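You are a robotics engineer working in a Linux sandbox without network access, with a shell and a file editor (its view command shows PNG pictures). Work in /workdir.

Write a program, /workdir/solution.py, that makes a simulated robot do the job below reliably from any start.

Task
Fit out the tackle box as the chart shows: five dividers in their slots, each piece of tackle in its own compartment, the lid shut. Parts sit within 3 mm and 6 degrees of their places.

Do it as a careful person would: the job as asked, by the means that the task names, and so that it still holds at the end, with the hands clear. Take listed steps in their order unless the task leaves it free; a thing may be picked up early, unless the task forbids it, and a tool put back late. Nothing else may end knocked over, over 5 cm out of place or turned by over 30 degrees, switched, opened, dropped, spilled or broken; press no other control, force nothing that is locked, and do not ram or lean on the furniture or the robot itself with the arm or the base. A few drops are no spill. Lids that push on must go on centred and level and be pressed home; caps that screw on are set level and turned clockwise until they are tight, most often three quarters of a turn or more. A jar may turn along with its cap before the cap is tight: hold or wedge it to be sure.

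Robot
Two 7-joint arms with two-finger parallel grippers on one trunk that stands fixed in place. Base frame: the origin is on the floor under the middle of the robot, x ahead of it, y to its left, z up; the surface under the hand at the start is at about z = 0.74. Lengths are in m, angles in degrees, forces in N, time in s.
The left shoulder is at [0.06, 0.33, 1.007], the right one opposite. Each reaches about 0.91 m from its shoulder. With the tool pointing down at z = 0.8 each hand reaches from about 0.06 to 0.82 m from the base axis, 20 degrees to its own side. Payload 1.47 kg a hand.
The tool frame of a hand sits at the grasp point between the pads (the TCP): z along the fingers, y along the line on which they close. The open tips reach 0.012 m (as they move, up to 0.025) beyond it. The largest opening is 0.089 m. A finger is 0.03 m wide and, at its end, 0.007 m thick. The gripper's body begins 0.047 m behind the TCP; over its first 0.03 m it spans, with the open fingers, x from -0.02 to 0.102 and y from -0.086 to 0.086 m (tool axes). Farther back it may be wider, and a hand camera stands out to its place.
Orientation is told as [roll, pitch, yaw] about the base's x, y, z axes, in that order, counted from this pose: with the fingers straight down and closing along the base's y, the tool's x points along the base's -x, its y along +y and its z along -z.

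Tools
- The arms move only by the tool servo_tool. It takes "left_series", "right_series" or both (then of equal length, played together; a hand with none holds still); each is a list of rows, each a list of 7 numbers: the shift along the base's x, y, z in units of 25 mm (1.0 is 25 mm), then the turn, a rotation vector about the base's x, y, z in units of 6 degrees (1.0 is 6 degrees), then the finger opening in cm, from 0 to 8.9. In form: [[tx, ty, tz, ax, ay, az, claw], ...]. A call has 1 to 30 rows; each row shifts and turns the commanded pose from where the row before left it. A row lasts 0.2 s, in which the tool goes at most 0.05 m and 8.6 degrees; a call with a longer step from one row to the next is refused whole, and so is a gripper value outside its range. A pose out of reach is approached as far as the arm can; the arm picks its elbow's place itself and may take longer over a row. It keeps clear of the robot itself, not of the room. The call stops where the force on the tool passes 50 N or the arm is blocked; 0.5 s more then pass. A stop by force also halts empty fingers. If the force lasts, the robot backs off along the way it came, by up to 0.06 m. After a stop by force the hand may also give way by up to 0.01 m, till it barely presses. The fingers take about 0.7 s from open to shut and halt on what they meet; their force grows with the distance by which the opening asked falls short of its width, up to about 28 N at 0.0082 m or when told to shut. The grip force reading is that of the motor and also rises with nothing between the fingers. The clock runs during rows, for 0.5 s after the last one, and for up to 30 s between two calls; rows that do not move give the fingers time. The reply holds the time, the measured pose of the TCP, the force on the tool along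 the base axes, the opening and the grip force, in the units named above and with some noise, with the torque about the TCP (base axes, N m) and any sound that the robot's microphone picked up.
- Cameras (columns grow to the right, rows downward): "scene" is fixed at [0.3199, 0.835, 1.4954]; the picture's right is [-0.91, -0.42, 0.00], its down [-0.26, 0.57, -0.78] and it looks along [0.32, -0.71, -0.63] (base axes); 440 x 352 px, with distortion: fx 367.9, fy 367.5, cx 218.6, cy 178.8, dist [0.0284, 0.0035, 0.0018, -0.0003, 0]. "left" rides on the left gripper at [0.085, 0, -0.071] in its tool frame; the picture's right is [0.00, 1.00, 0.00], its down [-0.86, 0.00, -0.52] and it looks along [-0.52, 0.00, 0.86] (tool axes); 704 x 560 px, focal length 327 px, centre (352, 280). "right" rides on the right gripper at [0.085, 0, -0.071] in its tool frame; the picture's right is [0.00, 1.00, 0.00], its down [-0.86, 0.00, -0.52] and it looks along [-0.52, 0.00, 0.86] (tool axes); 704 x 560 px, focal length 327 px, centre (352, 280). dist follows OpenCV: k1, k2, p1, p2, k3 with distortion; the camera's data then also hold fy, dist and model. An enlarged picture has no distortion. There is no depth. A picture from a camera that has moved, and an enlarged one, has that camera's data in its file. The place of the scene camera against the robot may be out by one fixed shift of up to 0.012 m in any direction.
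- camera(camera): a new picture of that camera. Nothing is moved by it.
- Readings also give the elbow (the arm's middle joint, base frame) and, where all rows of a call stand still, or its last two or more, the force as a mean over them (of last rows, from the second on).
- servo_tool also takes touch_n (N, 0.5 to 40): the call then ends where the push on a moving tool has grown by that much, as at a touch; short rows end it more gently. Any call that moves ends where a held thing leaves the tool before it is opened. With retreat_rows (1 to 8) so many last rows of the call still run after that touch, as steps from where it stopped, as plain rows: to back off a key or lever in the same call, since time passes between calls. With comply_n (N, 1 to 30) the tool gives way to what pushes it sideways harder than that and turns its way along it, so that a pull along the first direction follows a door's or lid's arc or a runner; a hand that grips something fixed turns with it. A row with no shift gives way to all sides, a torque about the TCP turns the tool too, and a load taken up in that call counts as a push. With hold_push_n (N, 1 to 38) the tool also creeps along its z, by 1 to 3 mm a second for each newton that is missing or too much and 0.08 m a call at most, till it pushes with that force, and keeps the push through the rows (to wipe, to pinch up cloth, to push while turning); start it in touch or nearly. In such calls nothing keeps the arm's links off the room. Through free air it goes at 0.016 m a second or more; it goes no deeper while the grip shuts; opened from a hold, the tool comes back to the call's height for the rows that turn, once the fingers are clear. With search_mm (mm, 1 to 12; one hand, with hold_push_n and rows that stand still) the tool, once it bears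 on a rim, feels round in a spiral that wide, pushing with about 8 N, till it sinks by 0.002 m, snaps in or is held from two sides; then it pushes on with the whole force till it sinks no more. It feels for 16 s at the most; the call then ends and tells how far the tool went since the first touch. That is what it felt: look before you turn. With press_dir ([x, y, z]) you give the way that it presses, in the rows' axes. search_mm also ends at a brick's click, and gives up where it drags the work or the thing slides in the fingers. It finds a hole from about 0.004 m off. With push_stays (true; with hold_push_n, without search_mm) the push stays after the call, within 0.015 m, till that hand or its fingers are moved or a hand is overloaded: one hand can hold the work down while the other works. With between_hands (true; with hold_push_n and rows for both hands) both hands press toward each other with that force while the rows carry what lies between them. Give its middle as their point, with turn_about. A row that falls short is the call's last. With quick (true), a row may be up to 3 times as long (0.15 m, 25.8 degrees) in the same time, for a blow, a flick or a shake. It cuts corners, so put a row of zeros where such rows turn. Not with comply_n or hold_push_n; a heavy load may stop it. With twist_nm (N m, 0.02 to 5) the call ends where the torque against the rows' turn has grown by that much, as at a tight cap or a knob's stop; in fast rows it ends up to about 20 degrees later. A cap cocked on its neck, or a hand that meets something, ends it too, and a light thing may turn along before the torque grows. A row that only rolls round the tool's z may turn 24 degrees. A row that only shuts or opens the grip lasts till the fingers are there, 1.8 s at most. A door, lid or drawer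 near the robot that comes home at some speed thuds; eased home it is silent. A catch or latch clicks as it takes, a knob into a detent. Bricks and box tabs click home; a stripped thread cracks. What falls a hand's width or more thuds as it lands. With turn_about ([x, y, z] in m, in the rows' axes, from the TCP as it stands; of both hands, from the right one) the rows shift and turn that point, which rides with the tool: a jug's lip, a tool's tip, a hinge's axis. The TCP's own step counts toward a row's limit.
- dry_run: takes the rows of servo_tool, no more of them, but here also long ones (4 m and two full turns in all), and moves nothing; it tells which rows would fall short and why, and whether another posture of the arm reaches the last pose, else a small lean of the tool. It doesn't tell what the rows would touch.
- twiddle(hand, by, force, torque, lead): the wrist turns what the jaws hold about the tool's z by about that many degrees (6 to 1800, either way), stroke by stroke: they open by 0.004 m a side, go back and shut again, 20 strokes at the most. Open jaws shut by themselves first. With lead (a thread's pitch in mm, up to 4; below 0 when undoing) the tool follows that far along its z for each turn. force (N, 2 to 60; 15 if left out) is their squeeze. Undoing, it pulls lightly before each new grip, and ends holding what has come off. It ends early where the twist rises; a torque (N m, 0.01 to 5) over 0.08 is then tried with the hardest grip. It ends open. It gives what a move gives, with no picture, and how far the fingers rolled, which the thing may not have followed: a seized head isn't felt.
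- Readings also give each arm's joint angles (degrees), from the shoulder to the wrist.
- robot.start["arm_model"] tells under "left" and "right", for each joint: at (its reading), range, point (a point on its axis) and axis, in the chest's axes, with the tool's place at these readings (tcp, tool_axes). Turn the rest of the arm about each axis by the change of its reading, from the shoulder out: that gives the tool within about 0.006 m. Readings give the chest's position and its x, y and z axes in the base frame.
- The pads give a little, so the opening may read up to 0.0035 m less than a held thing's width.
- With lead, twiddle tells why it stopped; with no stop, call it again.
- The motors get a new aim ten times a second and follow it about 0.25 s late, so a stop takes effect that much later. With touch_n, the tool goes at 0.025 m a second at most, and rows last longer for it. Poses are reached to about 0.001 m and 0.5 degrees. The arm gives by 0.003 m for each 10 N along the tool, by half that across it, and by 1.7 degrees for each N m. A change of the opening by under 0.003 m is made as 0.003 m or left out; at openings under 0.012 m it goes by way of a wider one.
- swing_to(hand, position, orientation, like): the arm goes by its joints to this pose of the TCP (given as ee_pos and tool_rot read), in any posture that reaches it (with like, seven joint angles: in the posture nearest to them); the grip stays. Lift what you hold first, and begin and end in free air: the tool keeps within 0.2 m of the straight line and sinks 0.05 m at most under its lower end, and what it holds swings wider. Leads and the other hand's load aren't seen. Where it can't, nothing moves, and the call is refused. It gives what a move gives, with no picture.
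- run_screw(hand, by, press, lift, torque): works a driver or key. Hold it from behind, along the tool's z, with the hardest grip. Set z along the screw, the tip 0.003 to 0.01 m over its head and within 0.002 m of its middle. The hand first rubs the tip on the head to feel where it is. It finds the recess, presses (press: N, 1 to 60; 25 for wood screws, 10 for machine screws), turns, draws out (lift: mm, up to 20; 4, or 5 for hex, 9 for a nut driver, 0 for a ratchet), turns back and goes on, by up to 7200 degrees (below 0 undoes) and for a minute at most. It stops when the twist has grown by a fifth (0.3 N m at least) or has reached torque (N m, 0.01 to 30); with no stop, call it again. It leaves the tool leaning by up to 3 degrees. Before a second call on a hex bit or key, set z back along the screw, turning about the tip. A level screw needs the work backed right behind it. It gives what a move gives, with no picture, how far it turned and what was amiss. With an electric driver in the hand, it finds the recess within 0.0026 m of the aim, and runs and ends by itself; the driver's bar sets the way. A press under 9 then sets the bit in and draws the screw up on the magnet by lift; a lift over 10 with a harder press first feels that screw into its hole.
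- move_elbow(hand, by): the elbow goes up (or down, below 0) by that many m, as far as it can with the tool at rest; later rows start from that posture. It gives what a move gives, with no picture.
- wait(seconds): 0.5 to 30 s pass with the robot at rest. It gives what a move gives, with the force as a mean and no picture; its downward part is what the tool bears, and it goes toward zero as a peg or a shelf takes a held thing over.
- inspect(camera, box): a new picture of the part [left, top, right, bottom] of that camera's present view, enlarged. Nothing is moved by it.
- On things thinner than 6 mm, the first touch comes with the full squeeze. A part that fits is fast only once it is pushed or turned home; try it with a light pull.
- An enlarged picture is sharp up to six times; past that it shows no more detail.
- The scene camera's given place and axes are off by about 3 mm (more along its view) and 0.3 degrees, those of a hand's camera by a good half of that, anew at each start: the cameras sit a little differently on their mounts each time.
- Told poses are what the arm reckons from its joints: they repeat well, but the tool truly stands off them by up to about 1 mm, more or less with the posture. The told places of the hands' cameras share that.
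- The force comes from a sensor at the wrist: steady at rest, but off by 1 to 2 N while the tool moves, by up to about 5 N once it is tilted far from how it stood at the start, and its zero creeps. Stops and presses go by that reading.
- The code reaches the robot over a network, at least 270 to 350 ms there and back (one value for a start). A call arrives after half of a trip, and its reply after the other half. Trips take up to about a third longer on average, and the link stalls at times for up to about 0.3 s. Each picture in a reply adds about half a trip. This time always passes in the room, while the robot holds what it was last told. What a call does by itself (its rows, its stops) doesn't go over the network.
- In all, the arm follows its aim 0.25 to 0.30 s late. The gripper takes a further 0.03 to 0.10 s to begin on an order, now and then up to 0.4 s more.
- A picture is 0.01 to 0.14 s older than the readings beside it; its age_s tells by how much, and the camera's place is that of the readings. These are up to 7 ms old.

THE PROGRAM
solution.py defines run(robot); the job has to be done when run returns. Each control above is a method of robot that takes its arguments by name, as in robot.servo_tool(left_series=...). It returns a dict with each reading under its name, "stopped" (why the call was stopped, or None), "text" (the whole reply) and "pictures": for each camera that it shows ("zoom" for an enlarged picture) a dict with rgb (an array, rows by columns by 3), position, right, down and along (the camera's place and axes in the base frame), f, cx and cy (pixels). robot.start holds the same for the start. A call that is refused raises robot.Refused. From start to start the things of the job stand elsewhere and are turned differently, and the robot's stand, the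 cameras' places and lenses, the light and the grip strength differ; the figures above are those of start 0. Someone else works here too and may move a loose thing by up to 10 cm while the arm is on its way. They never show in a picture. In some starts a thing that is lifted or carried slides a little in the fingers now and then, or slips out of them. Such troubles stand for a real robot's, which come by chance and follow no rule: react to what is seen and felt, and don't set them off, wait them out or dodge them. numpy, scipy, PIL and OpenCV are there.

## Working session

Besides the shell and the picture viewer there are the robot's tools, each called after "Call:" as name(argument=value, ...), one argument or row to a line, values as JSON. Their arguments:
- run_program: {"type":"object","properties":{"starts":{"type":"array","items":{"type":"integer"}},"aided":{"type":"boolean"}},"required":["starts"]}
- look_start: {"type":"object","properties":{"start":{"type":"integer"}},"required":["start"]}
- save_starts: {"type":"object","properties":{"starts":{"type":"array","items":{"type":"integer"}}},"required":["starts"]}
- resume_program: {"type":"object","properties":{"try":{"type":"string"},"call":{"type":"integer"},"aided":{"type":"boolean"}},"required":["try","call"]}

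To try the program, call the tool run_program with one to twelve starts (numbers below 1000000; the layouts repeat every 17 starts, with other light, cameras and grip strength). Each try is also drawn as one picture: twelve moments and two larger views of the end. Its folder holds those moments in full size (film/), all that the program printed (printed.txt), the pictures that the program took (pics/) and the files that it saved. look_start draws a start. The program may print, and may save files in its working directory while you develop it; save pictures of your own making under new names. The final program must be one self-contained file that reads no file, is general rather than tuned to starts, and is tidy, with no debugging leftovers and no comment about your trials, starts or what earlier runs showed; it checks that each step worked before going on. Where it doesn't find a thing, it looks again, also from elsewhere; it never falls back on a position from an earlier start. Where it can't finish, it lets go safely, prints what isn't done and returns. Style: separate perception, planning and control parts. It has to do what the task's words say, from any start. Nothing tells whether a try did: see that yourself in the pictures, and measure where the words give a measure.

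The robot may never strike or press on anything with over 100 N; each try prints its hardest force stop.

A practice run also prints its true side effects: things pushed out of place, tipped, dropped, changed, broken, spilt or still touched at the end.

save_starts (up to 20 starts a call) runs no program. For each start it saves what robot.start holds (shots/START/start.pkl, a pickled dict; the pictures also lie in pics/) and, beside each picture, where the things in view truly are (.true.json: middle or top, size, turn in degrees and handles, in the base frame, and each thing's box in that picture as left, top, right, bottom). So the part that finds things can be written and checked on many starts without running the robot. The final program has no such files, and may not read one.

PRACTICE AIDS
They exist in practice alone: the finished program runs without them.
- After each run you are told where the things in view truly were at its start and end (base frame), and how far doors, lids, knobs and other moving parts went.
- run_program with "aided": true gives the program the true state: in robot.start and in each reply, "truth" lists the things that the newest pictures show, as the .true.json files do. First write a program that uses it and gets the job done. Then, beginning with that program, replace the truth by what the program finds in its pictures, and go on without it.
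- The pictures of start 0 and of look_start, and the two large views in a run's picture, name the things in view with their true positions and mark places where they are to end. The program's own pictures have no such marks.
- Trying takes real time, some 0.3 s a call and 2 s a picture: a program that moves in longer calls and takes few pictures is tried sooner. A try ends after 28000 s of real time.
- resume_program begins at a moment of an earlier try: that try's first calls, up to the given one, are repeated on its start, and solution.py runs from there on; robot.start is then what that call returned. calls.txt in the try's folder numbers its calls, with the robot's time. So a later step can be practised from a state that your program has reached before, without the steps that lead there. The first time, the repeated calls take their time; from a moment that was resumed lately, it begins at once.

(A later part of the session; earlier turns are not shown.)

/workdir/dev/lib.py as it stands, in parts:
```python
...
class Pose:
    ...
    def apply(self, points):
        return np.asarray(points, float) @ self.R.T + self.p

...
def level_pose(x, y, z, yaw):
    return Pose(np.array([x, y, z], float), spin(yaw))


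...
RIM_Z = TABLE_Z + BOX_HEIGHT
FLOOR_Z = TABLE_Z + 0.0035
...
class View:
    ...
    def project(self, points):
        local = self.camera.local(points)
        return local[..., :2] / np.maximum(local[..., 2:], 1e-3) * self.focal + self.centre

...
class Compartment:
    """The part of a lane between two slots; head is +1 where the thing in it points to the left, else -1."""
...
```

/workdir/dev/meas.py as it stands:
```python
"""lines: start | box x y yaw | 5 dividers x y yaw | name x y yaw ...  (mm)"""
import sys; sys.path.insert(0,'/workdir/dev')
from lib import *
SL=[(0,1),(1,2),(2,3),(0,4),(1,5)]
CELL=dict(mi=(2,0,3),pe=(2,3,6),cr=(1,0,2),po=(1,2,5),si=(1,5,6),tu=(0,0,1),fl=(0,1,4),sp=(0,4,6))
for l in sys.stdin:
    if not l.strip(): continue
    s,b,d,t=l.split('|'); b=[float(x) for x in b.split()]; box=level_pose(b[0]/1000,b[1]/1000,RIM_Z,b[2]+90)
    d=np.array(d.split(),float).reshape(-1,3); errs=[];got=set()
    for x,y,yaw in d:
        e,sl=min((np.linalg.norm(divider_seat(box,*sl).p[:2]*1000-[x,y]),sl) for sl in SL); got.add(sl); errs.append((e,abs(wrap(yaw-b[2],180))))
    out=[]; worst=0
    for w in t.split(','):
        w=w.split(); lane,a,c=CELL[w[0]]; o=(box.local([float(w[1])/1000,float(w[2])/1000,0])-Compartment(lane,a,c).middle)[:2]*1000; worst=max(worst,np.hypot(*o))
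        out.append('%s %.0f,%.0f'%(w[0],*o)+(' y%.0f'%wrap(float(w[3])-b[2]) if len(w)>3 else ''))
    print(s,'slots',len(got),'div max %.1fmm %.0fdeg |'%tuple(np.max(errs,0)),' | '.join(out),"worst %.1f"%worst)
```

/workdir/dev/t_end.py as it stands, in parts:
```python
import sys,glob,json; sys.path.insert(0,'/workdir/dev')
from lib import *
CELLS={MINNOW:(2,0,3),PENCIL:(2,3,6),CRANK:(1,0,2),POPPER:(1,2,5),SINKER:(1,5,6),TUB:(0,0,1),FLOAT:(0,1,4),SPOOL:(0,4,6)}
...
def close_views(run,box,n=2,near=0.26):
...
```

Call:
run_program(
  starts=[476,477,478,479,480,481,482,483,484,485],
)

```text
start 476: the program ran to its end; ended at 1095 s after 564 calls; force stops 0; side effects: none; picture: runs/074_start476/film.png
truly, at the start (base frame, m): tackle box middle [0.63, 0.005, 0.758], turned -94.0 degrees; yellow divider middle [0.643, 0.327, 0.767], turned -82.0 degrees; yellow divider middle [0.648, 0.287, 0.767], turned -82.0 degrees; yellow divider middle [0.654, 0.248, 0.767], turned -82.0 degrees; yellow divider middle [0.659, 0.208, 0.767], turned -82.0 degrees; yellow divider middle [0.665, 0.169, 0.767], turned -82.0 degrees; green minnow lure middle [0.466, -0.227, 0.749], turned -89.0 degrees; pink pencil lure middle [0.59, -0.235, 0.76], turned -90.0 degrees; orange crank lure middle [0.58, -0.354, 0.76], turned -90.0 degrees; red popper lure middle [0.588, -0.42, 0.748], turned -178.0 degrees; bell sinker middle [0.633, -0.355, 0.763], turned -90.0 degrees; purple bead tub middle [0.515, -0.374, 0.763], turned 89.0 degrees; white float middle [0.76, -0.193, 0.748], turned 115.0 degrees; blue leader spool middle [0.687, -0.174, 0.76], turned 151.0 degrees; tackle box lid middle [0.765, -0.005, 0.847], turned to 125.0 degrees (shut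 0.0, open 125.0); tackle board middle [0.615, -0.285, 0.75], turned -90.0 degrees
truly, at the end (base frame, m): tackle box middle [0.626, 0.004, 0.758], turned -94.0 degrees; yellow divider middle [0.578, 0.083, 0.759], turned -94.0 degrees; yellow divider middle [0.629, 0.041, 0.759], turned -94.0 degrees; yellow divider middle [0.68, 0.0, 0.759], turned 86.0 degrees; yellow divider middle [0.57, -0.03, 0.759], turned -94.0 degrees; yellow divider middle [0.621, -0.072, 0.759], turned 86.0 degrees; green minnow lure middle [0.684, 0.057, 0.753], turned -94.0 degrees; pink pencil lure middle [0.676, -0.056, 0.752], turned -95.0 degrees; orange crank lure middle [0.631, 0.081, 0.752], turned -94.0 degrees; red popper lure middle [0.625, -0.015, 0.752], turned -94.0 degrees; bell sinker middle [0.619, -0.091, 0.755], turned 162.0 degrees; purple bead tub middle [0.577, 0.103, 0.755], turned 40.0 degrees; white float middle [0.573, 0.027, 0.752], turned -94.0 degrees; blue leader spool middle [0.566, -0.068, 0.752], turned 97.0 degrees; tackle board middle [0.615, -0.285, 0.75], turned -90.0 degrees; divider board middle [0.655, 0.242, 0.75], turned -83.0 degrees
truly, parts that move: tackle box lid turns from 0 (shut) to 125 (open) degrees: 125 at the start, -0 to 125 on the way, -0 at the end
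Setback: the divider slipped out.
Setback: the divider slipped out.
The tackle box is fitted out and shut.

start 477: the program ran to its end; ended at 1187 s after 632 calls; force stops 0; side effects: none; picture: runs/074_start477/film.png
truly, at the start (base frame, m): tackle box middle [0.592, -0.021, 0.758], turned -90.0 degrees; yellow divider middle [0.565, 0.3, 0.767], turned -90.0 degrees; yellow divider middle [0.565, 0.26, 0.767], turned -90.0 degrees; yellow divider middle [0.565, 0.22, 0.767], turned -90.0 degrees; yellow divider middle [0.565, 0.18, 0.767], turned -90.0 degrees; yellow divider middle [0.565, 0.14, 0.767], turned -90.0 degrees; green minnow lure middle [0.432, -0.373, 0.748], turned -76.0 degrees; pink pencil lure middle [0.54, -0.285, 0.76], turned -90.0 degrees; orange crank lure middle [0.53, -0.404, 0.76], turned -90.0 degrees; red popper lure middle [0.522, -0.494, 0.748], turned 38.0 degrees; bell sinker middle [0.583, -0.405, 0.763], turned -90.0 degrees; purple bead tub middle [0.405, -0.122, 0.751], turned -123.0 degrees; white float middle [0.703, -0.292, 0.749], turned -170.0 degrees; blue leader spool middle [0.68, -0.417, 0.758], turned 121.0 degrees; tackle board middle [0.565, -0.335, 0.75], turned -90.0 degrees; tackle box lid middle [0.727, -0.021, 0.847], turned to 125.0 degrees (shut 0.0, open 125.0)
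truly, at the end (base frame, m): tackle box middle [0.586, -0.021, 0.758], turned -90.0 degrees; yellow divider middle [0.532, 0.054, 0.759], turned -90.0 degrees; yellow divider middle [0.586, 0.016, 0.759], turned -90.0 degrees; yellow divider middle [0.641, -0.022, 0.759], turned 90.0 degrees; yellow divider middle [0.533, -0.06, 0.759], turned -90.0 degrees; yellow divider middle [0.587, -0.097, 0.759], turned -90.0 degrees; green minnow lure middle [0.641, 0.035, 0.752], turned -89.0 degrees; pink pencil lure middle [0.64, -0.079, 0.752], turned -90.0 degrees; orange crank lure middle [0.587, 0.054, 0.752], turned -91.0 degrees; red popper lure middle [0.586, -0.039, 0.752], turned -91.0 degrees; bell sinker middle [0.587, -0.117, 0.755], turned 171.0 degrees; purple bead tub middle [0.533, 0.074, 0.755], turned 100.0 degrees; white float middle [0.533, -0.003, 0.752], turned -89.0 degrees; blue leader spool middle [0.533, -0.097, 0.752], turned 128.0 degrees; tackle board middle [0.565, -0.338, 0.75], turned -90.0 degrees; divider board middle [0.565, 0.216, 0.75], turned -90.0 degrees
truly, parts that move: tackle box lid turns from 0 (shut) to 125 (open) degrees: 125 at the start, -0 to 125 on the way, -0 at the end
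Setback: the divider slipped out.
Setback: the fingers missed the crank.
Setback: the popper slipped out.
Setback: the fingers missed the popper.
Setback: the popper slipped out.
Setback: the fingers missed the popper.
Setback: the fingers missed the popper.
The tackle box is fitted out and shut.

start 478: the program ran to its end; ended at 1211 s after 622 calls; force stops 0; side effects: none; picture: runs/074_start478/film.png
truly, at the start (base frame, m): tackle box middle [0.518, 0.013, 0.758], turned -85.0 degrees; yellow divider middle [0.523, 0.347, 0.767], turned -101.0 degrees; yellow divider middle [0.515, 0.308, 0.767], turned -101.0 degrees; yellow divider middle [0.508, 0.269, 0.767], turned -101.0 degrees; yellow divider middle [0.5, 0.23, 0.767], turned -101.0 degrees; yellow divider middle [0.492, 0.19, 0.767], turned -101.0 degrees; green minnow lure middle [0.434, -0.44, 0.748], turned 11.0 degrees; pink pencil lure middle [0.49, -0.235, 0.76], turned -90.0 degrees; orange crank lure middle [0.48, -0.354, 0.76], turned -90.0 degrees; red popper lure middle [0.379, -0.087, 0.748], turned -86.0 degrees; bell sinker middle [0.533, -0.355, 0.763], turned -90.0 degrees; purple bead tub middle [0.43, -0.183, 0.763], turned -149.0 degrees; white float middle [0.671, -0.182, 0.748], turned 26.0 degrees; blue leader spool middle [0.598, -0.442, 0.748], turned -54.0 degrees; tackle box lid middle [0.652, 0.025, 0.847], turned to 125.0 degrees (shut 0.0, open 125.0); divider board middle [0.508, 0.269, 0.75], turned -101.0 degrees
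truly, at the end (base frame, m): tackle box middle [0.516, 0.011, 0.758], turned -85.0 degrees; yellow divider middle [0.456, 0.082, 0.759], turned -85.0 degrees; yellow divider middle [0.513, 0.048, 0.759], turned -85.0 degrees; yellow divider middle [0.57, 0.016, 0.759], turned 95.0 degrees; yellow divider middle [0.465, -0.031, 0.759], turned -85.0 degrees; yellow divider middle [0.522, -0.064, 0.759], turned -85.0 degrees; green minnow lure middle [0.565, 0.074, 0.753], turned -86.0 degrees; pink pencil lure middle [0.573, -0.042, 0.752], turned -85.0 degrees; orange crank lure middle [0.509, 0.088, 0.752], turned -86.0 degrees; red popper lure middle [0.517, -0.007, 0.752], turned -85.0 degrees; bell sinker middle [0.523, -0.083, 0.755], turned -83.0 degrees; purple bead tub middle [0.454, 0.103, 0.755], turned 68.0 degrees; white float middle [0.46, 0.027, 0.752], turned -85.0 degrees; blue leader spool middle [0.469, -0.068, 0.752], turned -76.0 degrees; tackle board middle [0.515, -0.285, 0.75], turned -90.0 degrees; divider board middle [0.507, 0.267, 0.75], turned -101.0 degrees
truly, parts that move: tackle box lid turns from 0 (shut) to 125 (open) degrees: 125 at the start, -0 to 125 on the way, -0 at the end
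Setback: the divider slipped out.
Setback: the minnow slipped out.
Setback: the fingers missed the crank.
Setback: the leader spool slipped out.
Setback: the leader spool slipped out.
The tackle box is fitted out and shut.

start 479: the program ran to its end; ended at 946 s after 477 calls; force stops 0; side effects: none; picture: runs/074_start479/film.png
truly, at the start (base frame, m): tackle box middle [0.54, 0.051, 0.758], turned -77.0 degrees; yellow divider middle [0.514, 0.399, 0.767], turned -85.0 degrees; yellow divider middle [0.518, 0.359, 0.767], turned -85.0 degrees; yellow divider middle [0.521, 0.319, 0.767], turned -85.0 degrees; yellow divider middle [0.524, 0.279, 0.767], turned -85.0 degrees; yellow divider middle [0.528, 0.239, 0.767], turned -85.0 degrees; green minnow lure middle [0.646, -0.149, 0.748], turned -78.0 degrees; pink pencil lure middle [0.49, -0.185, 0.76], turned -90.0 degrees; orange crank lure middle [0.48, -0.304, 0.76], turned -90.0 degrees; red popper lure middle [0.414, -0.217, 0.76], turned -168.0 degrees; bell sinker middle [0.533, -0.305, 0.763], turned -90.0 degrees; purple bead tub middle [0.655, -0.228, 0.751], turned 74.0 degrees; white float middle [0.372, -0.096, 0.748], turned 59.0 degrees; blue leader spool middle [0.633, -0.306, 0.757], turned 167.0 degrees; tackle box lid middle [0.671, 0.08, 0.847], turned to 125.0 degrees (shut 0.0, open 125.0); divider board middle [0.521, 0.319, 0.75], turned -85.0 degrees
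truly, at the end (base frame, m): tackle box middle [0.536, 0.048, 0.758], turned -78.0 degrees; yellow divider middle [0.468, 0.111, 0.759], turned -78.0 degrees; yellow divider middle [0.528, 0.085, 0.759], turned -78.0 degrees; yellow divider middle [0.589, 0.06, 0.759], turned 102.0 degrees; yellow divider middle [0.491, 0.0, 0.759], turned -78.0 degrees; yellow divider middle [0.552, -0.026, 0.759], turned -78.0 degrees; green minnow lure middle [0.578, 0.117, 0.752], turned -76.0 degrees; pink pencil lure middle [0.601, 0.005, 0.752], turned -75.0 degrees; orange crank lure middle [0.52, 0.123, 0.752], turned -77.0 degrees; red popper lure middle [0.54, 0.029, 0.752], turned -78.0 degrees; bell sinker middle [0.556, -0.044, 0.755], turned -167.0 degrees; purple bead tub middle [0.463, 0.132, 0.755], turned 0.0 degrees; white float middle [0.479, 0.055, 0.752], turned -78.0 degrees; blue leader spool middle [0.499, -0.037, 0.752], turned -161.0 degrees; divider board middle [0.522, 0.31, 0.75], turned -85.0 degrees; tackle board middle [0.515, -0.235, 0.75], turned -90.0 degrees
truly, parts that move: tackle box lid turns from 0 (shut) to 125 (open) degrees: 125 at the start, -0 to 125 on the way, -0 at the end
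The tackle box is fitted out and shut.

start 480: the program ran to its end; ended at 1001 s after 497 calls; force stops 0; side effects: none; picture: runs/074_start480/film.png
truly, at the start (base frame, m): tackle box middle [0.533, 0.057, 0.758], turned -84.0 degrees; yellow divider middle [0.515, 0.396, 0.767], turned -103.0 degrees; yellow divider middle [0.506, 0.357, 0.767], turned -103.0 degrees; yellow divider middle [0.497, 0.318, 0.767], turned -103.0 degrees; yellow divider middle [0.488, 0.279, 0.767], turned -103.0 degrees; yellow divider middle [0.479, 0.24, 0.767], turned -103.0 degrees; green minnow lure middle [0.459, -0.401, 0.748], turned 147.0 degrees; pink pencil lure middle [0.49, -0.185, 0.76], turned -90.0 degrees; orange crank lure middle [0.48, -0.304, 0.76], turned -90.0 degrees; red popper lure middle [0.381, -0.097, 0.748], turned -162.0 degrees; bell sinker middle [0.533, -0.305, 0.763], turned -90.0 degrees; purple bead tub middle [0.585, -0.088, 0.753], turned -180.0 degrees; white float middle [0.589, -0.193, 0.76], turned -65.0 degrees; blue leader spool middle [0.663, -0.143, 0.748], turned -11.0 degrees; tackle box lid middle [0.667, 0.071, 0.847], turned to 125.0 degrees (shut 0.0, open 125.0); tackle board middle [0.515, -0.235, 0.75], turned -90.0 degrees
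truly, at the end (base frame, m): tackle box middle [0.528, 0.053, 0.758], turned -84.0 degrees; yellow divider middle [0.466, 0.123, 0.759], turned -84.0 degrees; yellow divider middle [0.524, 0.09, 0.759], turned -84.0 degrees; yellow divider middle [0.582, 0.059, 0.759], turned 96.0 degrees; yellow divider middle [0.478, 0.01, 0.759], turned -84.0 degrees; yellow divider middle [0.536, -0.022, 0.759], turned -84.0 degrees; green minnow lure middle [0.576, 0.116, 0.752], turned -85.0 degrees; pink pencil lure middle [0.589, 0.002, 0.752], turned -84.0 degrees; orange crank lure middle [0.52, 0.129, 0.752], turned -84.0 degrees; red popper lure middle [0.529, 0.035, 0.752], turned -83.0 degrees; bell sinker middle [0.537, -0.042, 0.755], turned -147.0 degrees; purple bead tub middle [0.465, 0.14, 0.755], turned -5.0 degrees; white float middle [0.472, 0.068, 0.752], turned -84.0 degrees; blue leader spool middle [0.483, -0.028, 0.752], turned 25.0 degrees; divider board middle [0.496, 0.312, 0.75], turned -103.0 degrees; tackle board middle [0.515, -0.235, 0.75], turned -90.0 degrees
truly, parts that move: tackle box lid turns from 0 (shut) to 125 (open) degrees: 125 at the start, -0 to 125 on the way, -0 at the end
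The tackle box is fitted out and shut.

start 481: the program ran to its end; ended at 1406 s after 724 calls; force stops 0; side effects: none; picture: runs/074_start481/film.png
truly, at the start (base frame, m): tackle box middle [0.492, 0.032, 0.758], turned -88.0 degrees; yellow divider middle [0.441, 0.376, 0.767], turned -65.0 degrees; yellow divider middle [0.457, 0.339, 0.767], turned -65.0 degrees; yellow divider middle [0.474, 0.303, 0.767], turned -65.0 degrees; yellow divider middle [0.49, 0.267, 0.767], turned -65.0 degrees; yellow divider middle [0.507, 0.23, 0.767], turned -65.0 degrees; green minnow lure middle [0.367, -0.247, 0.76], turned 93.0 degrees; pink pencil lure middle [0.44, -0.185, 0.76], turned -90.0 degrees; orange crank lure middle [0.43, -0.304, 0.76], turned -90.0 degrees; red popper lure middle [0.345, -0.351, 0.758], turned -6.0 degrees; bell sinker middle [0.483, -0.305, 0.763], turned -90.0 degrees; purple bead tub middle [0.516, -0.396, 0.751], turned 0.0 degrees; white float middle [0.554, -0.316, 0.76], turned 60.0 degrees; blue leader spool middle [0.353, -0.074, 0.748], turned -169.0 degrees; tackle box lid middle [0.627, 0.037, 0.847], turned to 125.0 degrees (shut 0.0, open 125.0); tackle board middle [0.465, -0.235, 0.75], turned -90.0 degrees
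truly, at the end (base frame, m): tackle box middle [0.488, 0.029, 0.758], turned -88.0 degrees; yellow divider middle [0.432, 0.103, 0.759], turned -88.0 degrees; yellow divider middle [0.487, 0.067, 0.759], turned -88.0 degrees; yellow divider middle [0.543, 0.031, 0.759], turned 92.0 degrees; yellow divider middle [0.436, -0.01, 0.759], turned -88.0 degrees; yellow divider middle [0.491, -0.046, 0.759], turned -88.0 degrees; green minnow lure middle [0.539, 0.087, 0.752], turned -88.0 degrees; pink pencil lure middle [0.544, -0.026, 0.752], turned -88.0 degrees; orange crank lure middle [0.486, 0.107, 0.752], turned -87.0 degrees; red popper lure middle [0.49, 0.011, 0.752], turned -90.0 degrees; purple bead tub middle [0.431, 0.122, 0.755], turned 3.0 degrees; white float middle [0.434, 0.046, 0.752], turned -89.0 degrees; blue leader spool middle [0.437, -0.048, 0.752], turned -122.0 degrees; divider board middle [0.473, 0.306, 0.75], turned -65.0 degrees; tackle board middle [0.465, -0.235, 0.75], turned -90.0 degrees; chart middle [0.719, 0.392, 0.873], turned -77.0 degrees
truly, parts that move: tackle box lid turns from 0 (shut) to 125 (open) degrees: 125 at the start, -0 to 125 on the way, -0 at the end
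Setback: the divider slipped out.
Setback: the divider slipped out.
Setback: the divider has moved.
Setback: the fingers missed the divider.
Setback: the divider slipped out.
Setback: the divider slipped out.
Setback: the fingers missed the sinker.
Setback: the bead tub slipped out.
The tackle box is fitted out and shut.

start 482: the program ran to its end; ended at 1363 s after 694 calls; force stops 0; side effects: none; picture: runs/074_start482/film.png
truly, at the start (base frame, m): tackle box middle [0.619, -0.033, 0.758], turned -103.0 degrees; yellow divider middle [0.615, 0.3, 0.767], turned -90.0 degrees; yellow divider middle [0.615, 0.26, 0.767], turned -90.0 degrees; yellow divider middle [0.615, 0.22, 0.767], turned -90.0 degrees; yellow divider middle [0.615, 0.18, 0.767], turned -90.0 degrees; yellow divider middle [0.615, 0.14, 0.767], turned -90.0 degrees; green minnow lure middle [0.466, -0.295, 0.748], turned 48.0 degrees; pink pencil lure middle [0.59, -0.285, 0.76], turned -90.0 degrees; orange crank lure middle [0.58, -0.404, 0.76], turned -90.0 degrees; red popper lure middle [0.787, -0.246, 0.748], turned 145.0 degrees; bell sinker middle [0.633, -0.405, 0.763], turned -90.0 degrees; purple bead tub middle [0.524, -0.481, 0.753], turned 10.0 degrees; white float middle [0.72, -0.282, 0.76], turned 90.0 degrees; blue leader spool middle [0.58, -0.484, 0.748], turned -54.0 degrees; divider board middle [0.615, 0.22, 0.75], turned -90.0 degrees; tackle board middle [0.615, -0.335, 0.75], turned -90.0 degrees
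truly, at the end (base frame, m): tackle box middle [0.613, -0.031, 0.758], turned -103.0 degrees; yellow divider middle [0.578, 0.055, 0.759], turned -103.0 degrees; green minnow lure middle [0.678, 0.014, 0.752], turned -104.0 degrees; orange crank lure middle [0.63, 0.043, 0.752], turned -103.0 degrees; purple bead tub middle [0.583, 0.074, 0.755], turned -8.0 degrees; white float middle [0.565, 0.0, 0.752], turned -102.0 degrees; tackle board middle [0.615, -0.335, 0.75], turned -90.0 degrees; divider board middle [0.615, 0.226, 0.75], turned -91.0 degrees
truly, parts that move: tackle box lid turns from 0 (shut) to 125 (open) degrees: 125 at the start, -0 to 125 on the way, -0 at the end
Setback: the divider slipped out.
Setback: the divider can't be put down as it sits in the fingers.
Setback: the pencil slipped out.
Setback: the popper slipped out.
The tackle box is fitted out and shut.

start 483: the program ran to its end; ended at 1262 s after 642 calls; force stops 0; side effects: none; picture: runs/074_start483/film.png
truly, at the start (base frame, m): tackle box middle [0.539, -0.085, 0.758], turned -88.0 degrees; yellow divider middle [0.56, 0.242, 0.767], turned -107.0 degrees; yellow divider middle [0.548, 0.203, 0.767], turned -107.0 degrees; yellow divider middle [0.536, 0.165, 0.767], turned -107.0 degrees; yellow divider middle [0.525, 0.127, 0.767], turned -107.0 degrees; yellow divider middle [0.513, 0.089, 0.767], turned -107.0 degrees; green minnow lure middle [0.408, -0.071, 0.748], turned 75.0 degrees; pink pencil lure middle [0.49, -0.335, 0.76], turned -90.0 degrees; orange crank lure middle [0.48, -0.454, 0.76], turned -90.0 degrees; red popper lure middle [0.697, -0.265, 0.748], turned 74.0 degrees; bell sinker middle [0.533, -0.455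, 0.763], turned -90.0 degrees; purple bead tub middle [0.362, -0.337, 0.751], turned -42.0 degrees; white float middle [0.409, -0.254, 0.748], turned 4.0 degrees; blue leader spool middle [0.644, -0.415, 0.754], turned 34.0 degrees; divider board middle [0.536, 0.165, 0.75], turned -107.0 degrees; tackle box lid middle [0.673, -0.08, 0.847], turned to 125.0 degrees (shut 0.0, open 125.0)
truly, at the end (base frame, m): tackle box middle [0.533, -0.09, 0.758], turned -89.0 degrees; yellow divider middle [0.477, -0.015, 0.759], turned -89.0 degrees; yellow divider middle [0.532, -0.052, 0.759], turned -89.0 degrees; yellow divider middle [0.587, -0.088, 0.759], turned 91.0 degrees; yellow divider middle [0.48, -0.128, 0.759], turned -89.0 degrees; yellow divider middle [0.535, -0.165, 0.759], turned 91.0 degrees; green minnow lure middle [0.588, -0.031, 0.752], turned -91.0 degrees; pink pencil lure middle [0.59, -0.145, 0.754], turned -89.0 degrees; orange crank lure middle [0.531, -0.013, 0.752], turned -91.0 degrees; red popper lure middle [0.534, -0.11, 0.752], turned -88.0 degrees; purple bead tub middle [0.478, 0.004, 0.755], turned -84.0 degrees; white float middle [0.479, -0.071, 0.752], turned -88.0 degrees; blue leader spool middle [0.481, -0.166, 0.752], turned 38.0 degrees; tackle board middle [0.515, -0.385, 0.75], turned -90.0 degrees; divider board middle [0.535, 0.16, 0.75], turned -107.0 degrees
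truly, parts that move: tackle box lid turns from 0 (shut) to 125 (open) degrees: 125 at the start, -0 to 125 on the way, -0 at the end
Setback: the divider slipped out.
Setback: the minnow slipped out.
Setback: the pencil slipped out.
Setback: the pencil slipped out.
Setback: the fingers missed the crank.
Setback: the fingers missed the crank.
Setback: the minnow slipped out.
The tackle box is fitted out and shut.

start 484: the program ran to its end; ended at 1062 s after 554 calls; force stops 0; side effects: none; picture: runs/074_start484/film.png
truly, at the start (base frame, m): tackle box middle [0.623, -0.016, 0.758], turned -89.0 degrees; yellow divider middle [0.603, 0.299, 0.767], turned -91.0 degrees; yellow divider middle [0.603, 0.259, 0.767], turned -91.0 degrees; yellow divider middle [0.603, 0.219, 0.767], turned -91.0 degrees; yellow divider middle [0.602, 0.179, 0.767], turned -91.0 degrees; yellow divider middle [0.602, 0.139, 0.767], turned -91.0 degrees; green minnow lure middle [0.513, -0.265, 0.76], turned -79.0 degrees; pink pencil lure middle [0.59, -0.285, 0.76], turned -90.0 degrees; orange crank lure middle [0.58, -0.404, 0.76], turned -90.0 degrees; red popper lure middle [0.479, -0.083, 0.748], turned 19.0 degrees; bell sinker middle [0.633, -0.405, 0.763], turned -90.0 degrees; purple bead tub middle [0.463, -0.46, 0.751], turned 123.0 degrees; white float middle [0.697, -0.477, 0.748], turned -146.0 degrees; blue leader spool middle [0.764, -0.367, 0.748], turned 70.0 degrees; tackle board middle [0.615, -0.335, 0.75], turned -90.0 degrees; divider board middle [0.603, 0.219, 0.75], turned -91.0 degrees
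truly, at the end (base frame, m): tackle box middle [0.618, -0.017, 0.758], turned -90.0 degrees; yellow divider middle [0.563, 0.059, 0.759], turned -90.0 degrees; yellow divider middle [0.617, 0.021, 0.759], turned -90.0 degrees; yellow divider middle [0.672, -0.017, 0.759], turned 90.0 degrees; yellow divider middle [0.564, -0.055, 0.759], turned -90.0 degrees; yellow divider middle [0.618, -0.092, 0.759], turned 90.0 degrees; green minnow lure middle [0.67, 0.04, 0.752], turned -90.0 degrees; pink pencil lure middle [0.671, -0.073, 0.752], turned -90.0 degrees; orange crank lure middle [0.616, 0.059, 0.752], turned -90.0 degrees; red popper lure middle [0.618, -0.036, 0.752], turned -91.0 degrees; purple bead tub middle [0.562, 0.078, 0.755], turned 109.0 degrees; white float middle [0.563, 0.002, 0.752], turned -90.0 degrees; blue leader spool middle [0.564, -0.093, 0.752], turned 22.0 degrees; tackle board middle [0.615, -0.335, 0.75], turned -90.0 degrees; divider board middle [0.603, 0.221, 0.75], turned -90.0 degrees
truly, parts that move: tackle box lid turns from 0 (shut) to 125 (open) degrees: 125 at the start, -0 to 125 on the way, -0 at the end
Setback: the bead tub slipped out.
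Setback: the bead tub has moved.
The tackle box is fitted out and shut.

start 485: the program ran to its end; ended at 1027 s after 556 calls; force stops 0; side effects: none; picture: runs/074_start485/film.png
truly, at the start (base frame, m): tackle box middle [0.645, -0.085, 0.758], turned -101.0 degrees; yellow divider middle [0.615, 0.25, 0.767], turned -90.0 degrees; yellow divider middle [0.615, 0.21, 0.767], turned -90.0 degrees; yellow divider middle [0.615, 0.17, 0.767], turned -90.0 degrees; yellow divider middle [0.615, 0.13, 0.767], turned -90.0 degrees; yellow divider middle [0.615, 0.09, 0.767], turned -90.0 degrees; green minnow lure middle [0.458, -0.174, 0.748], turned -73.0 degrees; pink pencil lure middle [0.621, -0.336, 0.76], turned -97.0 degrees; orange crank lure middle [0.597, -0.453, 0.76], turned -97.0 degrees; red popper lure middle [0.733, -0.396, 0.76], turned 159.0 degrees; bell sinker middle [0.65, -0.46, 0.763], turned -97.0 degrees; purple bead tub middle [0.456, -0.518, 0.751], turned 144.0 degrees; white float middle [0.503, -0.426, 0.751], turned -175.0 degrees; blue leader spool middle [0.465, -0.267, 0.748], turned -164.0 degrees; divider board middle [0.615, 0.17, 0.75], turned -90.0 degrees; tackle box lid middle [0.778, -0.111, 0.847], turned to 125.0 degrees (shut 0.0, open 125.0)
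truly, at the end (base frame, m): tackle box middle [0.64, -0.086, 0.758], turned -101.0 degrees; yellow divider middle [0.602, -0.002, 0.759], turned -101.0 degrees; yellow divider middle [0.647, -0.049, 0.759], turned -101.0 degrees; yellow divider middle [0.694, -0.096, 0.759], turned -101.0 degrees; yellow divider middle [0.58, -0.113, 0.759], turned -101.0 degrees; yellow divider middle [0.626, -0.16, 0.759], turned -101.0 degrees; green minnow lure middle [0.704, -0.039, 0.752], turned -101.0 degrees; pink pencil lure middle [0.682, -0.152, 0.752], turned -101.0 degrees; orange crank lure middle [0.654, -0.011, 0.752], turned -101.0 degrees; red popper lure middle [0.638, -0.105, 0.752], turned -103.0 degrees; bell sinker middle [0.623, -0.179, 0.755], turned 160.0 degrees; purple bead tub middle [0.607, 0.016, 0.755], turned -2.0 degrees; white float middle [0.59, -0.058, 0.752], turned -102.0 degrees; blue leader spool middle [0.573, -0.15, 0.752], turned -3.0 degrees; tackle board middle [0.64, -0.388, 0.75], turned -97.0 degrees
truly, parts that move: tackle box lid turns from 0 (shut) to 125 (open) degrees: 125 at the start, -0 to 125 on the way, -0 at the end
The tackle box is fitted out and shut.
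```

```bash
cd /workdir; cat > dev/r074.txt <<'E'
476|626 4 -94|578 83 -94 629 41 -94 680 0 86 570 -30 -94 621 -72 86|mi 684 57 -94,pe 676 -56 -95,cr 631 81 -94,po 625 -15 -94,si 619 -91,tu 577 103,fl 573 27 -94,sp 566 -68
477|586 -21 -90|532 54 -90 586 16 -90 641 -22 90 533 -60 -90 587 -97 -90|mi 641 35 -89,pe 640 -79 -90,cr 587 54 -91,po 586 -39 -91,si 587 -117,tu 533 74,fl 533 -3 -89,sp 533 -97
478|516 11 -85|456 82 -85 513 48 -85 570 16 95 465 -31 -85 522 -64 -85|mi 565 74 -86,pe 573 -42 -85,cr 509 88 -86,po 517 -7 -85,si 523 -83,tu 454 103,fl 460 27 -85,sp 469 -68
479|536 48 -78|468 111 -78 528 85 -78 589 60 102 491 0 -78 552 -26 -78|mi 578 117 -76,pe 601 5 -75,cr 520 123 -77,po 540 29 -78,si 556 -44,tu 463 132,fl 479 55 -78,sp 499 -37
480|528 53 -84|466 123 -84 524 90 -84 582 59 96 478 10 -84 536 -22 -84|mi 576 116 -85,pe 589 2 -84,cr 520 129 -84,po 529 35 -83,si 537 -42,tu 465 140,fl 472 68 -84,sp 483 -28
481|488 29 -88|432 103 -88 487 67 -88 543 31 92 436 -10 -88 491 -46 -88|mi 539 87 -88,pe 544 -26 -88,cr 486 107 -87,po 490 11 -90,tu 431 122,fl 434 46 -89,sp 437 -48
482|613 -31 -103|578 55 -103|mi 678 14 -104,cr 630 43 -103,tu 583 74,fl 565 0 -102
483|533 -90 -89|477 -15 -89 532 -52 -89 587 -88 91 480 -128 -89 535 -165 91|mi 588 -31 -91,pe 590 -145 -89,cr 531 -13 -91,po 534 -110 -88,tu 478 4,fl 479 -71 -88,sp 481 -166
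484|618 -17 -90|563 59 -90 617 21 -90 672 -17 90 564 -55 -90 618 -92 90|mi 670 40 -90,pe 671 -73 -90,cr 616 59 -90,po 618 -36 -91,tu 562 78,fl 563 2 -90,sp 564 -93
485|640 -86 -101|602 -2 -101 647 -49 -101 694 -96 -101 580 -113 -101 626 -160 -101|mi 704 -39 -101,pe 682 -152 -101,cr 654 -11 -101,po 638 -105 -103,si 623 -179,tu 607 16,fl 590 -58 -102,sp 573 -150
E
python3 dev/meas2.py < dev/r074.txt; cat dev/t_end2.py; python3 dev/t_end2.py dev/r074.txt 074
```

```text
476 5 div 0.6 0| mi -0.2,-0.0 y0|pe -0.1,1.2 y-1|cr -0.8,1.3 y0|po 0.1,0.0 y0|si -0.5,-0.1|tu -2.2,0.6|fl -0.8,0.6 y0|sp -1.0,0.2 WORST 2.3
477 5 div 0.9 0| mi 0.8,-1.0 y1|pe -0.6,-0.5 y-0|cr 0.9,-0.6 y-1|po -0.5,1.3 y-1|si 0.2,-0.6|tu 1.0,0.8|fl 0.7,-0.1 y1|sp 0.3,0.8 WORST 1.4
478 5 div 0.6 0| mi 0.1,1.4 y-1|pe -1.6,-0.4 y0|cr -0.6,1.2 y-1|po -0.5,0.7 y0|si -0.8,0.6|tu -0.1,1.8|fl -0.5,1.7 y0|sp 0.6,1.2 WORST 1.8
479 5 div 0.6 0| mi 1.3,1.4 y2|pe 0.5,1.5 y3|cr -0.2,0.5 y1|po -0.2,-0.7 y-0|si 0.3,0.6|tu -0.1,2.3|fl -0.4,-0.3 y-0|sp -0.0,0.5 WORST 2.3
480 5 div 0.7 0| mi 0.4,0.3 y-1|pe 1.4,0.1 y-0|cr 0.0,0.2 y-0|po -0.9,0.7 y1|si -1.0,-0.6|tu 0.5,-1.9|fl -0.1,1.9 y-0|sp 0.8,0.1 WORST 2.0
481 5 div 0.6 0| mi -1.5,-1.2 y0|pe -0.3,0.2 y0|cr 0.2,1.7 y1|po 1.0,0.5 y-2|tu -0.3,-0.3|fl 0.2,-0.3 y-1|sp 0.0,0.6 WORST 1.9
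482 1 div 0.3 0| mi -1.1,1.3 y-1|cr -0.4,-0.3 y0|tu 0.7,0.3|fl 0.1,0.3 y1 WORST 1.7
483 5 div 0.6 0| mi 2.3,0.1 y-2|pe 1.8,0.6 y-0|cr -0.3,0.5 y-2|po 0.6,-1.6 y1|tu 1.1,-0.2|fl 0.4,0.9 y1|sp 0.3,0.8 WORST 2.3
484 5 div 0.8 0| mi -1.5,-0.6 y-0|pe -0.9,0.9 y-0|cr -1.5,-0.2 y-0|po 0.2,-0.3 y-1|tu -1.4,0.1|fl -0.7,0.2 y-0|sp 0.0,0.1 WORST 1.6
485 5 div 0.8 0| mi -0.3,1.0 y-0|pe -0.5,0.4 y-0|cr -0.7,0.2 y-0|po 1.4,-0.2 y-2|si 0.6,0.4|tu 2.0,-1.0|fl -0.7,-0.8 y-1|sp 0.1,0.5 WORST 2.3
mi [0.  0.3] [1.2 0.9]
pe [-0.   0.4] [1.  0.6]
cr [-0.3  0.4] [0.6 0.7]
po [0.1 0.1] [0.7 0.8]
si [-0.2  0. ] [0.6 0.5]
tu [0.1 0.3] [1.2 1.2]
fl [-0.2  0.4] [0.5 0.8]
sp [0.1 0.5] [0.5 0.3]
from t_end import *
tiles=[]
for l in open(sys.argv[1]):
    s,b,*_=l.split('|'); b=[float(x) for x in b.split()]; box=level_pose(b[0]/1000,b[1]/1000,RIM_Z,b[2]+90)
    run=glob.glob('runs/%s_start%s'%(sys.argv[2],s))[0].split('/')[1]
    c=Compartment(*CELLS[SINKER]); vs=close_views(run,box,12)
    def ob(vb):
        d=vb[1].local(vb[0].camera.p)-c.middle; return abs(d[1])/d[2]+0.5*abs(d[0])/d[2]+(5 if not vb[0].faces(vb[1].apply(c.middle),0) else 0)
    v,bb=min(vs,key=ob)
    im=rect(v,bb,SINKER,FLOOR_Z+0.008,5,(0.03,0.03)); cv2.putText(im,s+' '+v.name,(3,15),0,0.5,(255,255,255),1); tiles.append(im[:300,:300])
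while len(tiles)%4: tiles.append(tiles[0]*0)
cv2.imwrite('/tmp/v2.png',np.vstack([np.hstack(tiles[i:i+4]) for i in range(0,len(tiles),4)]))
```

View /tmp/v2.png

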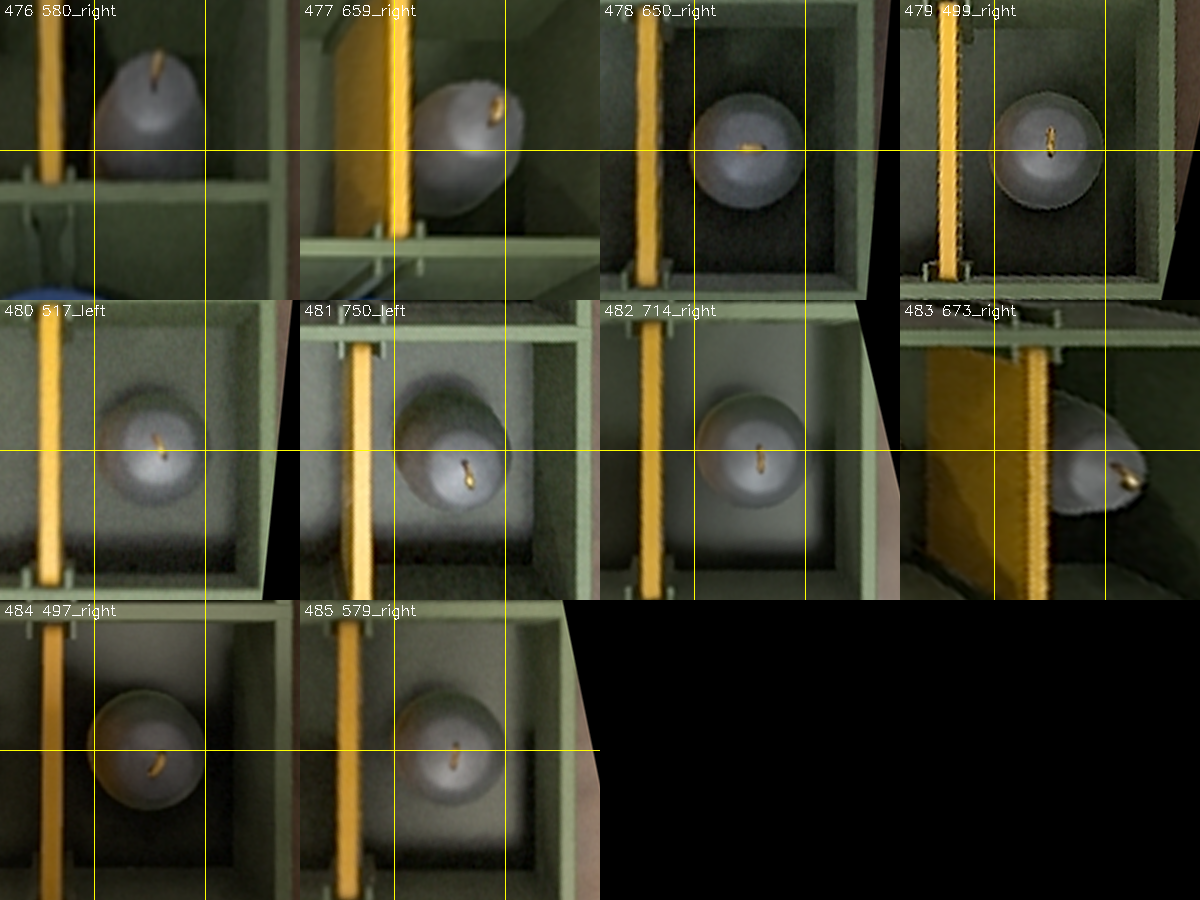

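```bash
cd /workdir; cat dev/t_end.py | head -50; cat > /tmp/ends.py <<'E'
import sys; sys.path.insert(0,'/workdir/dev')
from t_end import *
tiles=[]
for l in open(sys.argv[1]):
    s,b,*_=l.split('|')
    if s not in sys.argv[3:]: continue
    b=[float(x) for x in b.split()]; box=level_pose(b[0]/1000,b[1]/1000,RIM_Z,b[2]+90)
    run=glob.glob('runs/%s_start%s'%(sys.argv[2],s))[0].split('/')[1]
    vs=close_views(run,box,2); row=[]
    for v,bb in vs:
        ys,xs=np.meshgrid(np.arange(0.13,-0.13,-0.0003),np.arange(0.1,-0.1,-0.0003))
        P=bb.apply(np.stack([xs,ys,0*xs+FLOOR_Z+0.008-RIM_Z],-1)); px=v.project(P.reshape(-1,3)).reshape(*xs.shape,2).astype(np.float32)
        im=cv2.remap((np.clip(v.rgb,0,1)**0.8*255).astype(np.uint8)[...,::-1].copy(),px[...,0],px[...,1],cv2.INTER_CUBIC)
        for k,c in CELLS.items():
            m=Compartment(*c).middle; cv2.drawMarker(im,(round((0.13-m[1])/0.0003),round((0.1-m[0])/0.0003)),(0,255,255),cv2.MARKER_CROSS,20,1)
        cv2.putText(im,s+' '+v.name,(3,15),0,0.5,(255,255,255),1); row.append(im)
    tiles.append(np.hstack(row))
cv2.imwrite('/tmp/v2.png',np.vstack(tiles))
E
python3 /tmp/ends.py dev/r074.txt 074 482 483
```

```text
import sys,glob,json; sys.path.insert(0,'/workdir/dev')
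from lib import *
CELLS={MINNOW:(2,0,3),PENCIL:(2,3,6),CRANK:(1,0,2),POPPER:(1,2,5),SINKER:(1,5,6),TUB:(0,0,1),FLOAT:(0,1,4),SPOOL:(0,4,6)}
def load(f,white=np.ones(3,np.float32)):
    d=json.load(open(f[:-4]+'.json')); d['rgb']=cv2.imread(f)[:,:,::-1]
    v=View(d,'left' if 'left' in f else 'right',Pose(),white,[]); v.name=f.split('/')[-1][:-4]; return v
def close_views(run,box,n=2,near=0.26):
    out=[]
    for f in sorted(glob.glob(f'runs/{run}/pics/*t.png'))[::-1]:
        d=json.load(open(f[:-4]+'.json'))
        if np.linalg.norm(np.array(d['position'])-box.p)>near: continue
        v=load(f); b=fit_box(v,search_box(v,box.p,0.015,box.yaw+np.arange(-4,5,2.0)))
        if b is None: continue
        box=b; out.append((v,b))
        if len(out)==n: break
    return out
def rect(v,b,kind,z,px=5,half=(0.03,0.062)):
    c=Compartment(*CELLS[kind])
    xs=np.arange(half[0],-half[0],-0.001/px); ys=np.arange(half[1],-half[1],-0.001/px)
    P=np.stack(np.meshgrid(xs,ys,[z-RIM_Z],indexing='ij'),-1)[:,:,0]+c.middle
    uv=v.project(b.apply(P.reshape(-1,3))).reshape(len(xs),len(ys),2).astype(np.float32)
    im=cv2.remap((v.rgb[:,:,::-1]**0.8*255).astype(np.uint8),uv[...,0],uv[...,1],cv2.INTER_CUBIC)
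    h,w=im.shape[:2]
    for s in(-1,1):
        x=int(w/2+s*kind.half[0]*1000*px); cv2.line(im,(x,0),(x,h),(0,255,255),1)
    cv2.line(im,(0,h//2),(w,h//2),(0,255,255),1)
    return im
if __name__=='__main__':
    kind={k.name[:2]:k for k in TACKLE}[sys.argv[1]]; rows=[]
    for l in open('dev/r052.txt'):
        s,b,*_=l.split('|')
        if s not in sys.argv[2:]: continue
        b=[float(x) for x in b.split()]; box=level_pose(b[0]/1000,b[1]/1000,RIM_Z,b[2]+90)
        row=[]
        for v,bb in close_views('052_start'+s,box,3):
            im=rect(v,bb,kind,FLOOR_Z+0.008,4); cv2.putText(im,s+' '+v.name+' %.0f'%(1000*bb.apart(box.at_height(bb.p[2]))[0]),(3,15),0,0.5,(255,255,255),1); row.append(im)
        rows.append(np.hstack(row))
    cv2.imwrite('/tmp/v2.png',np.vstack(rows))
```

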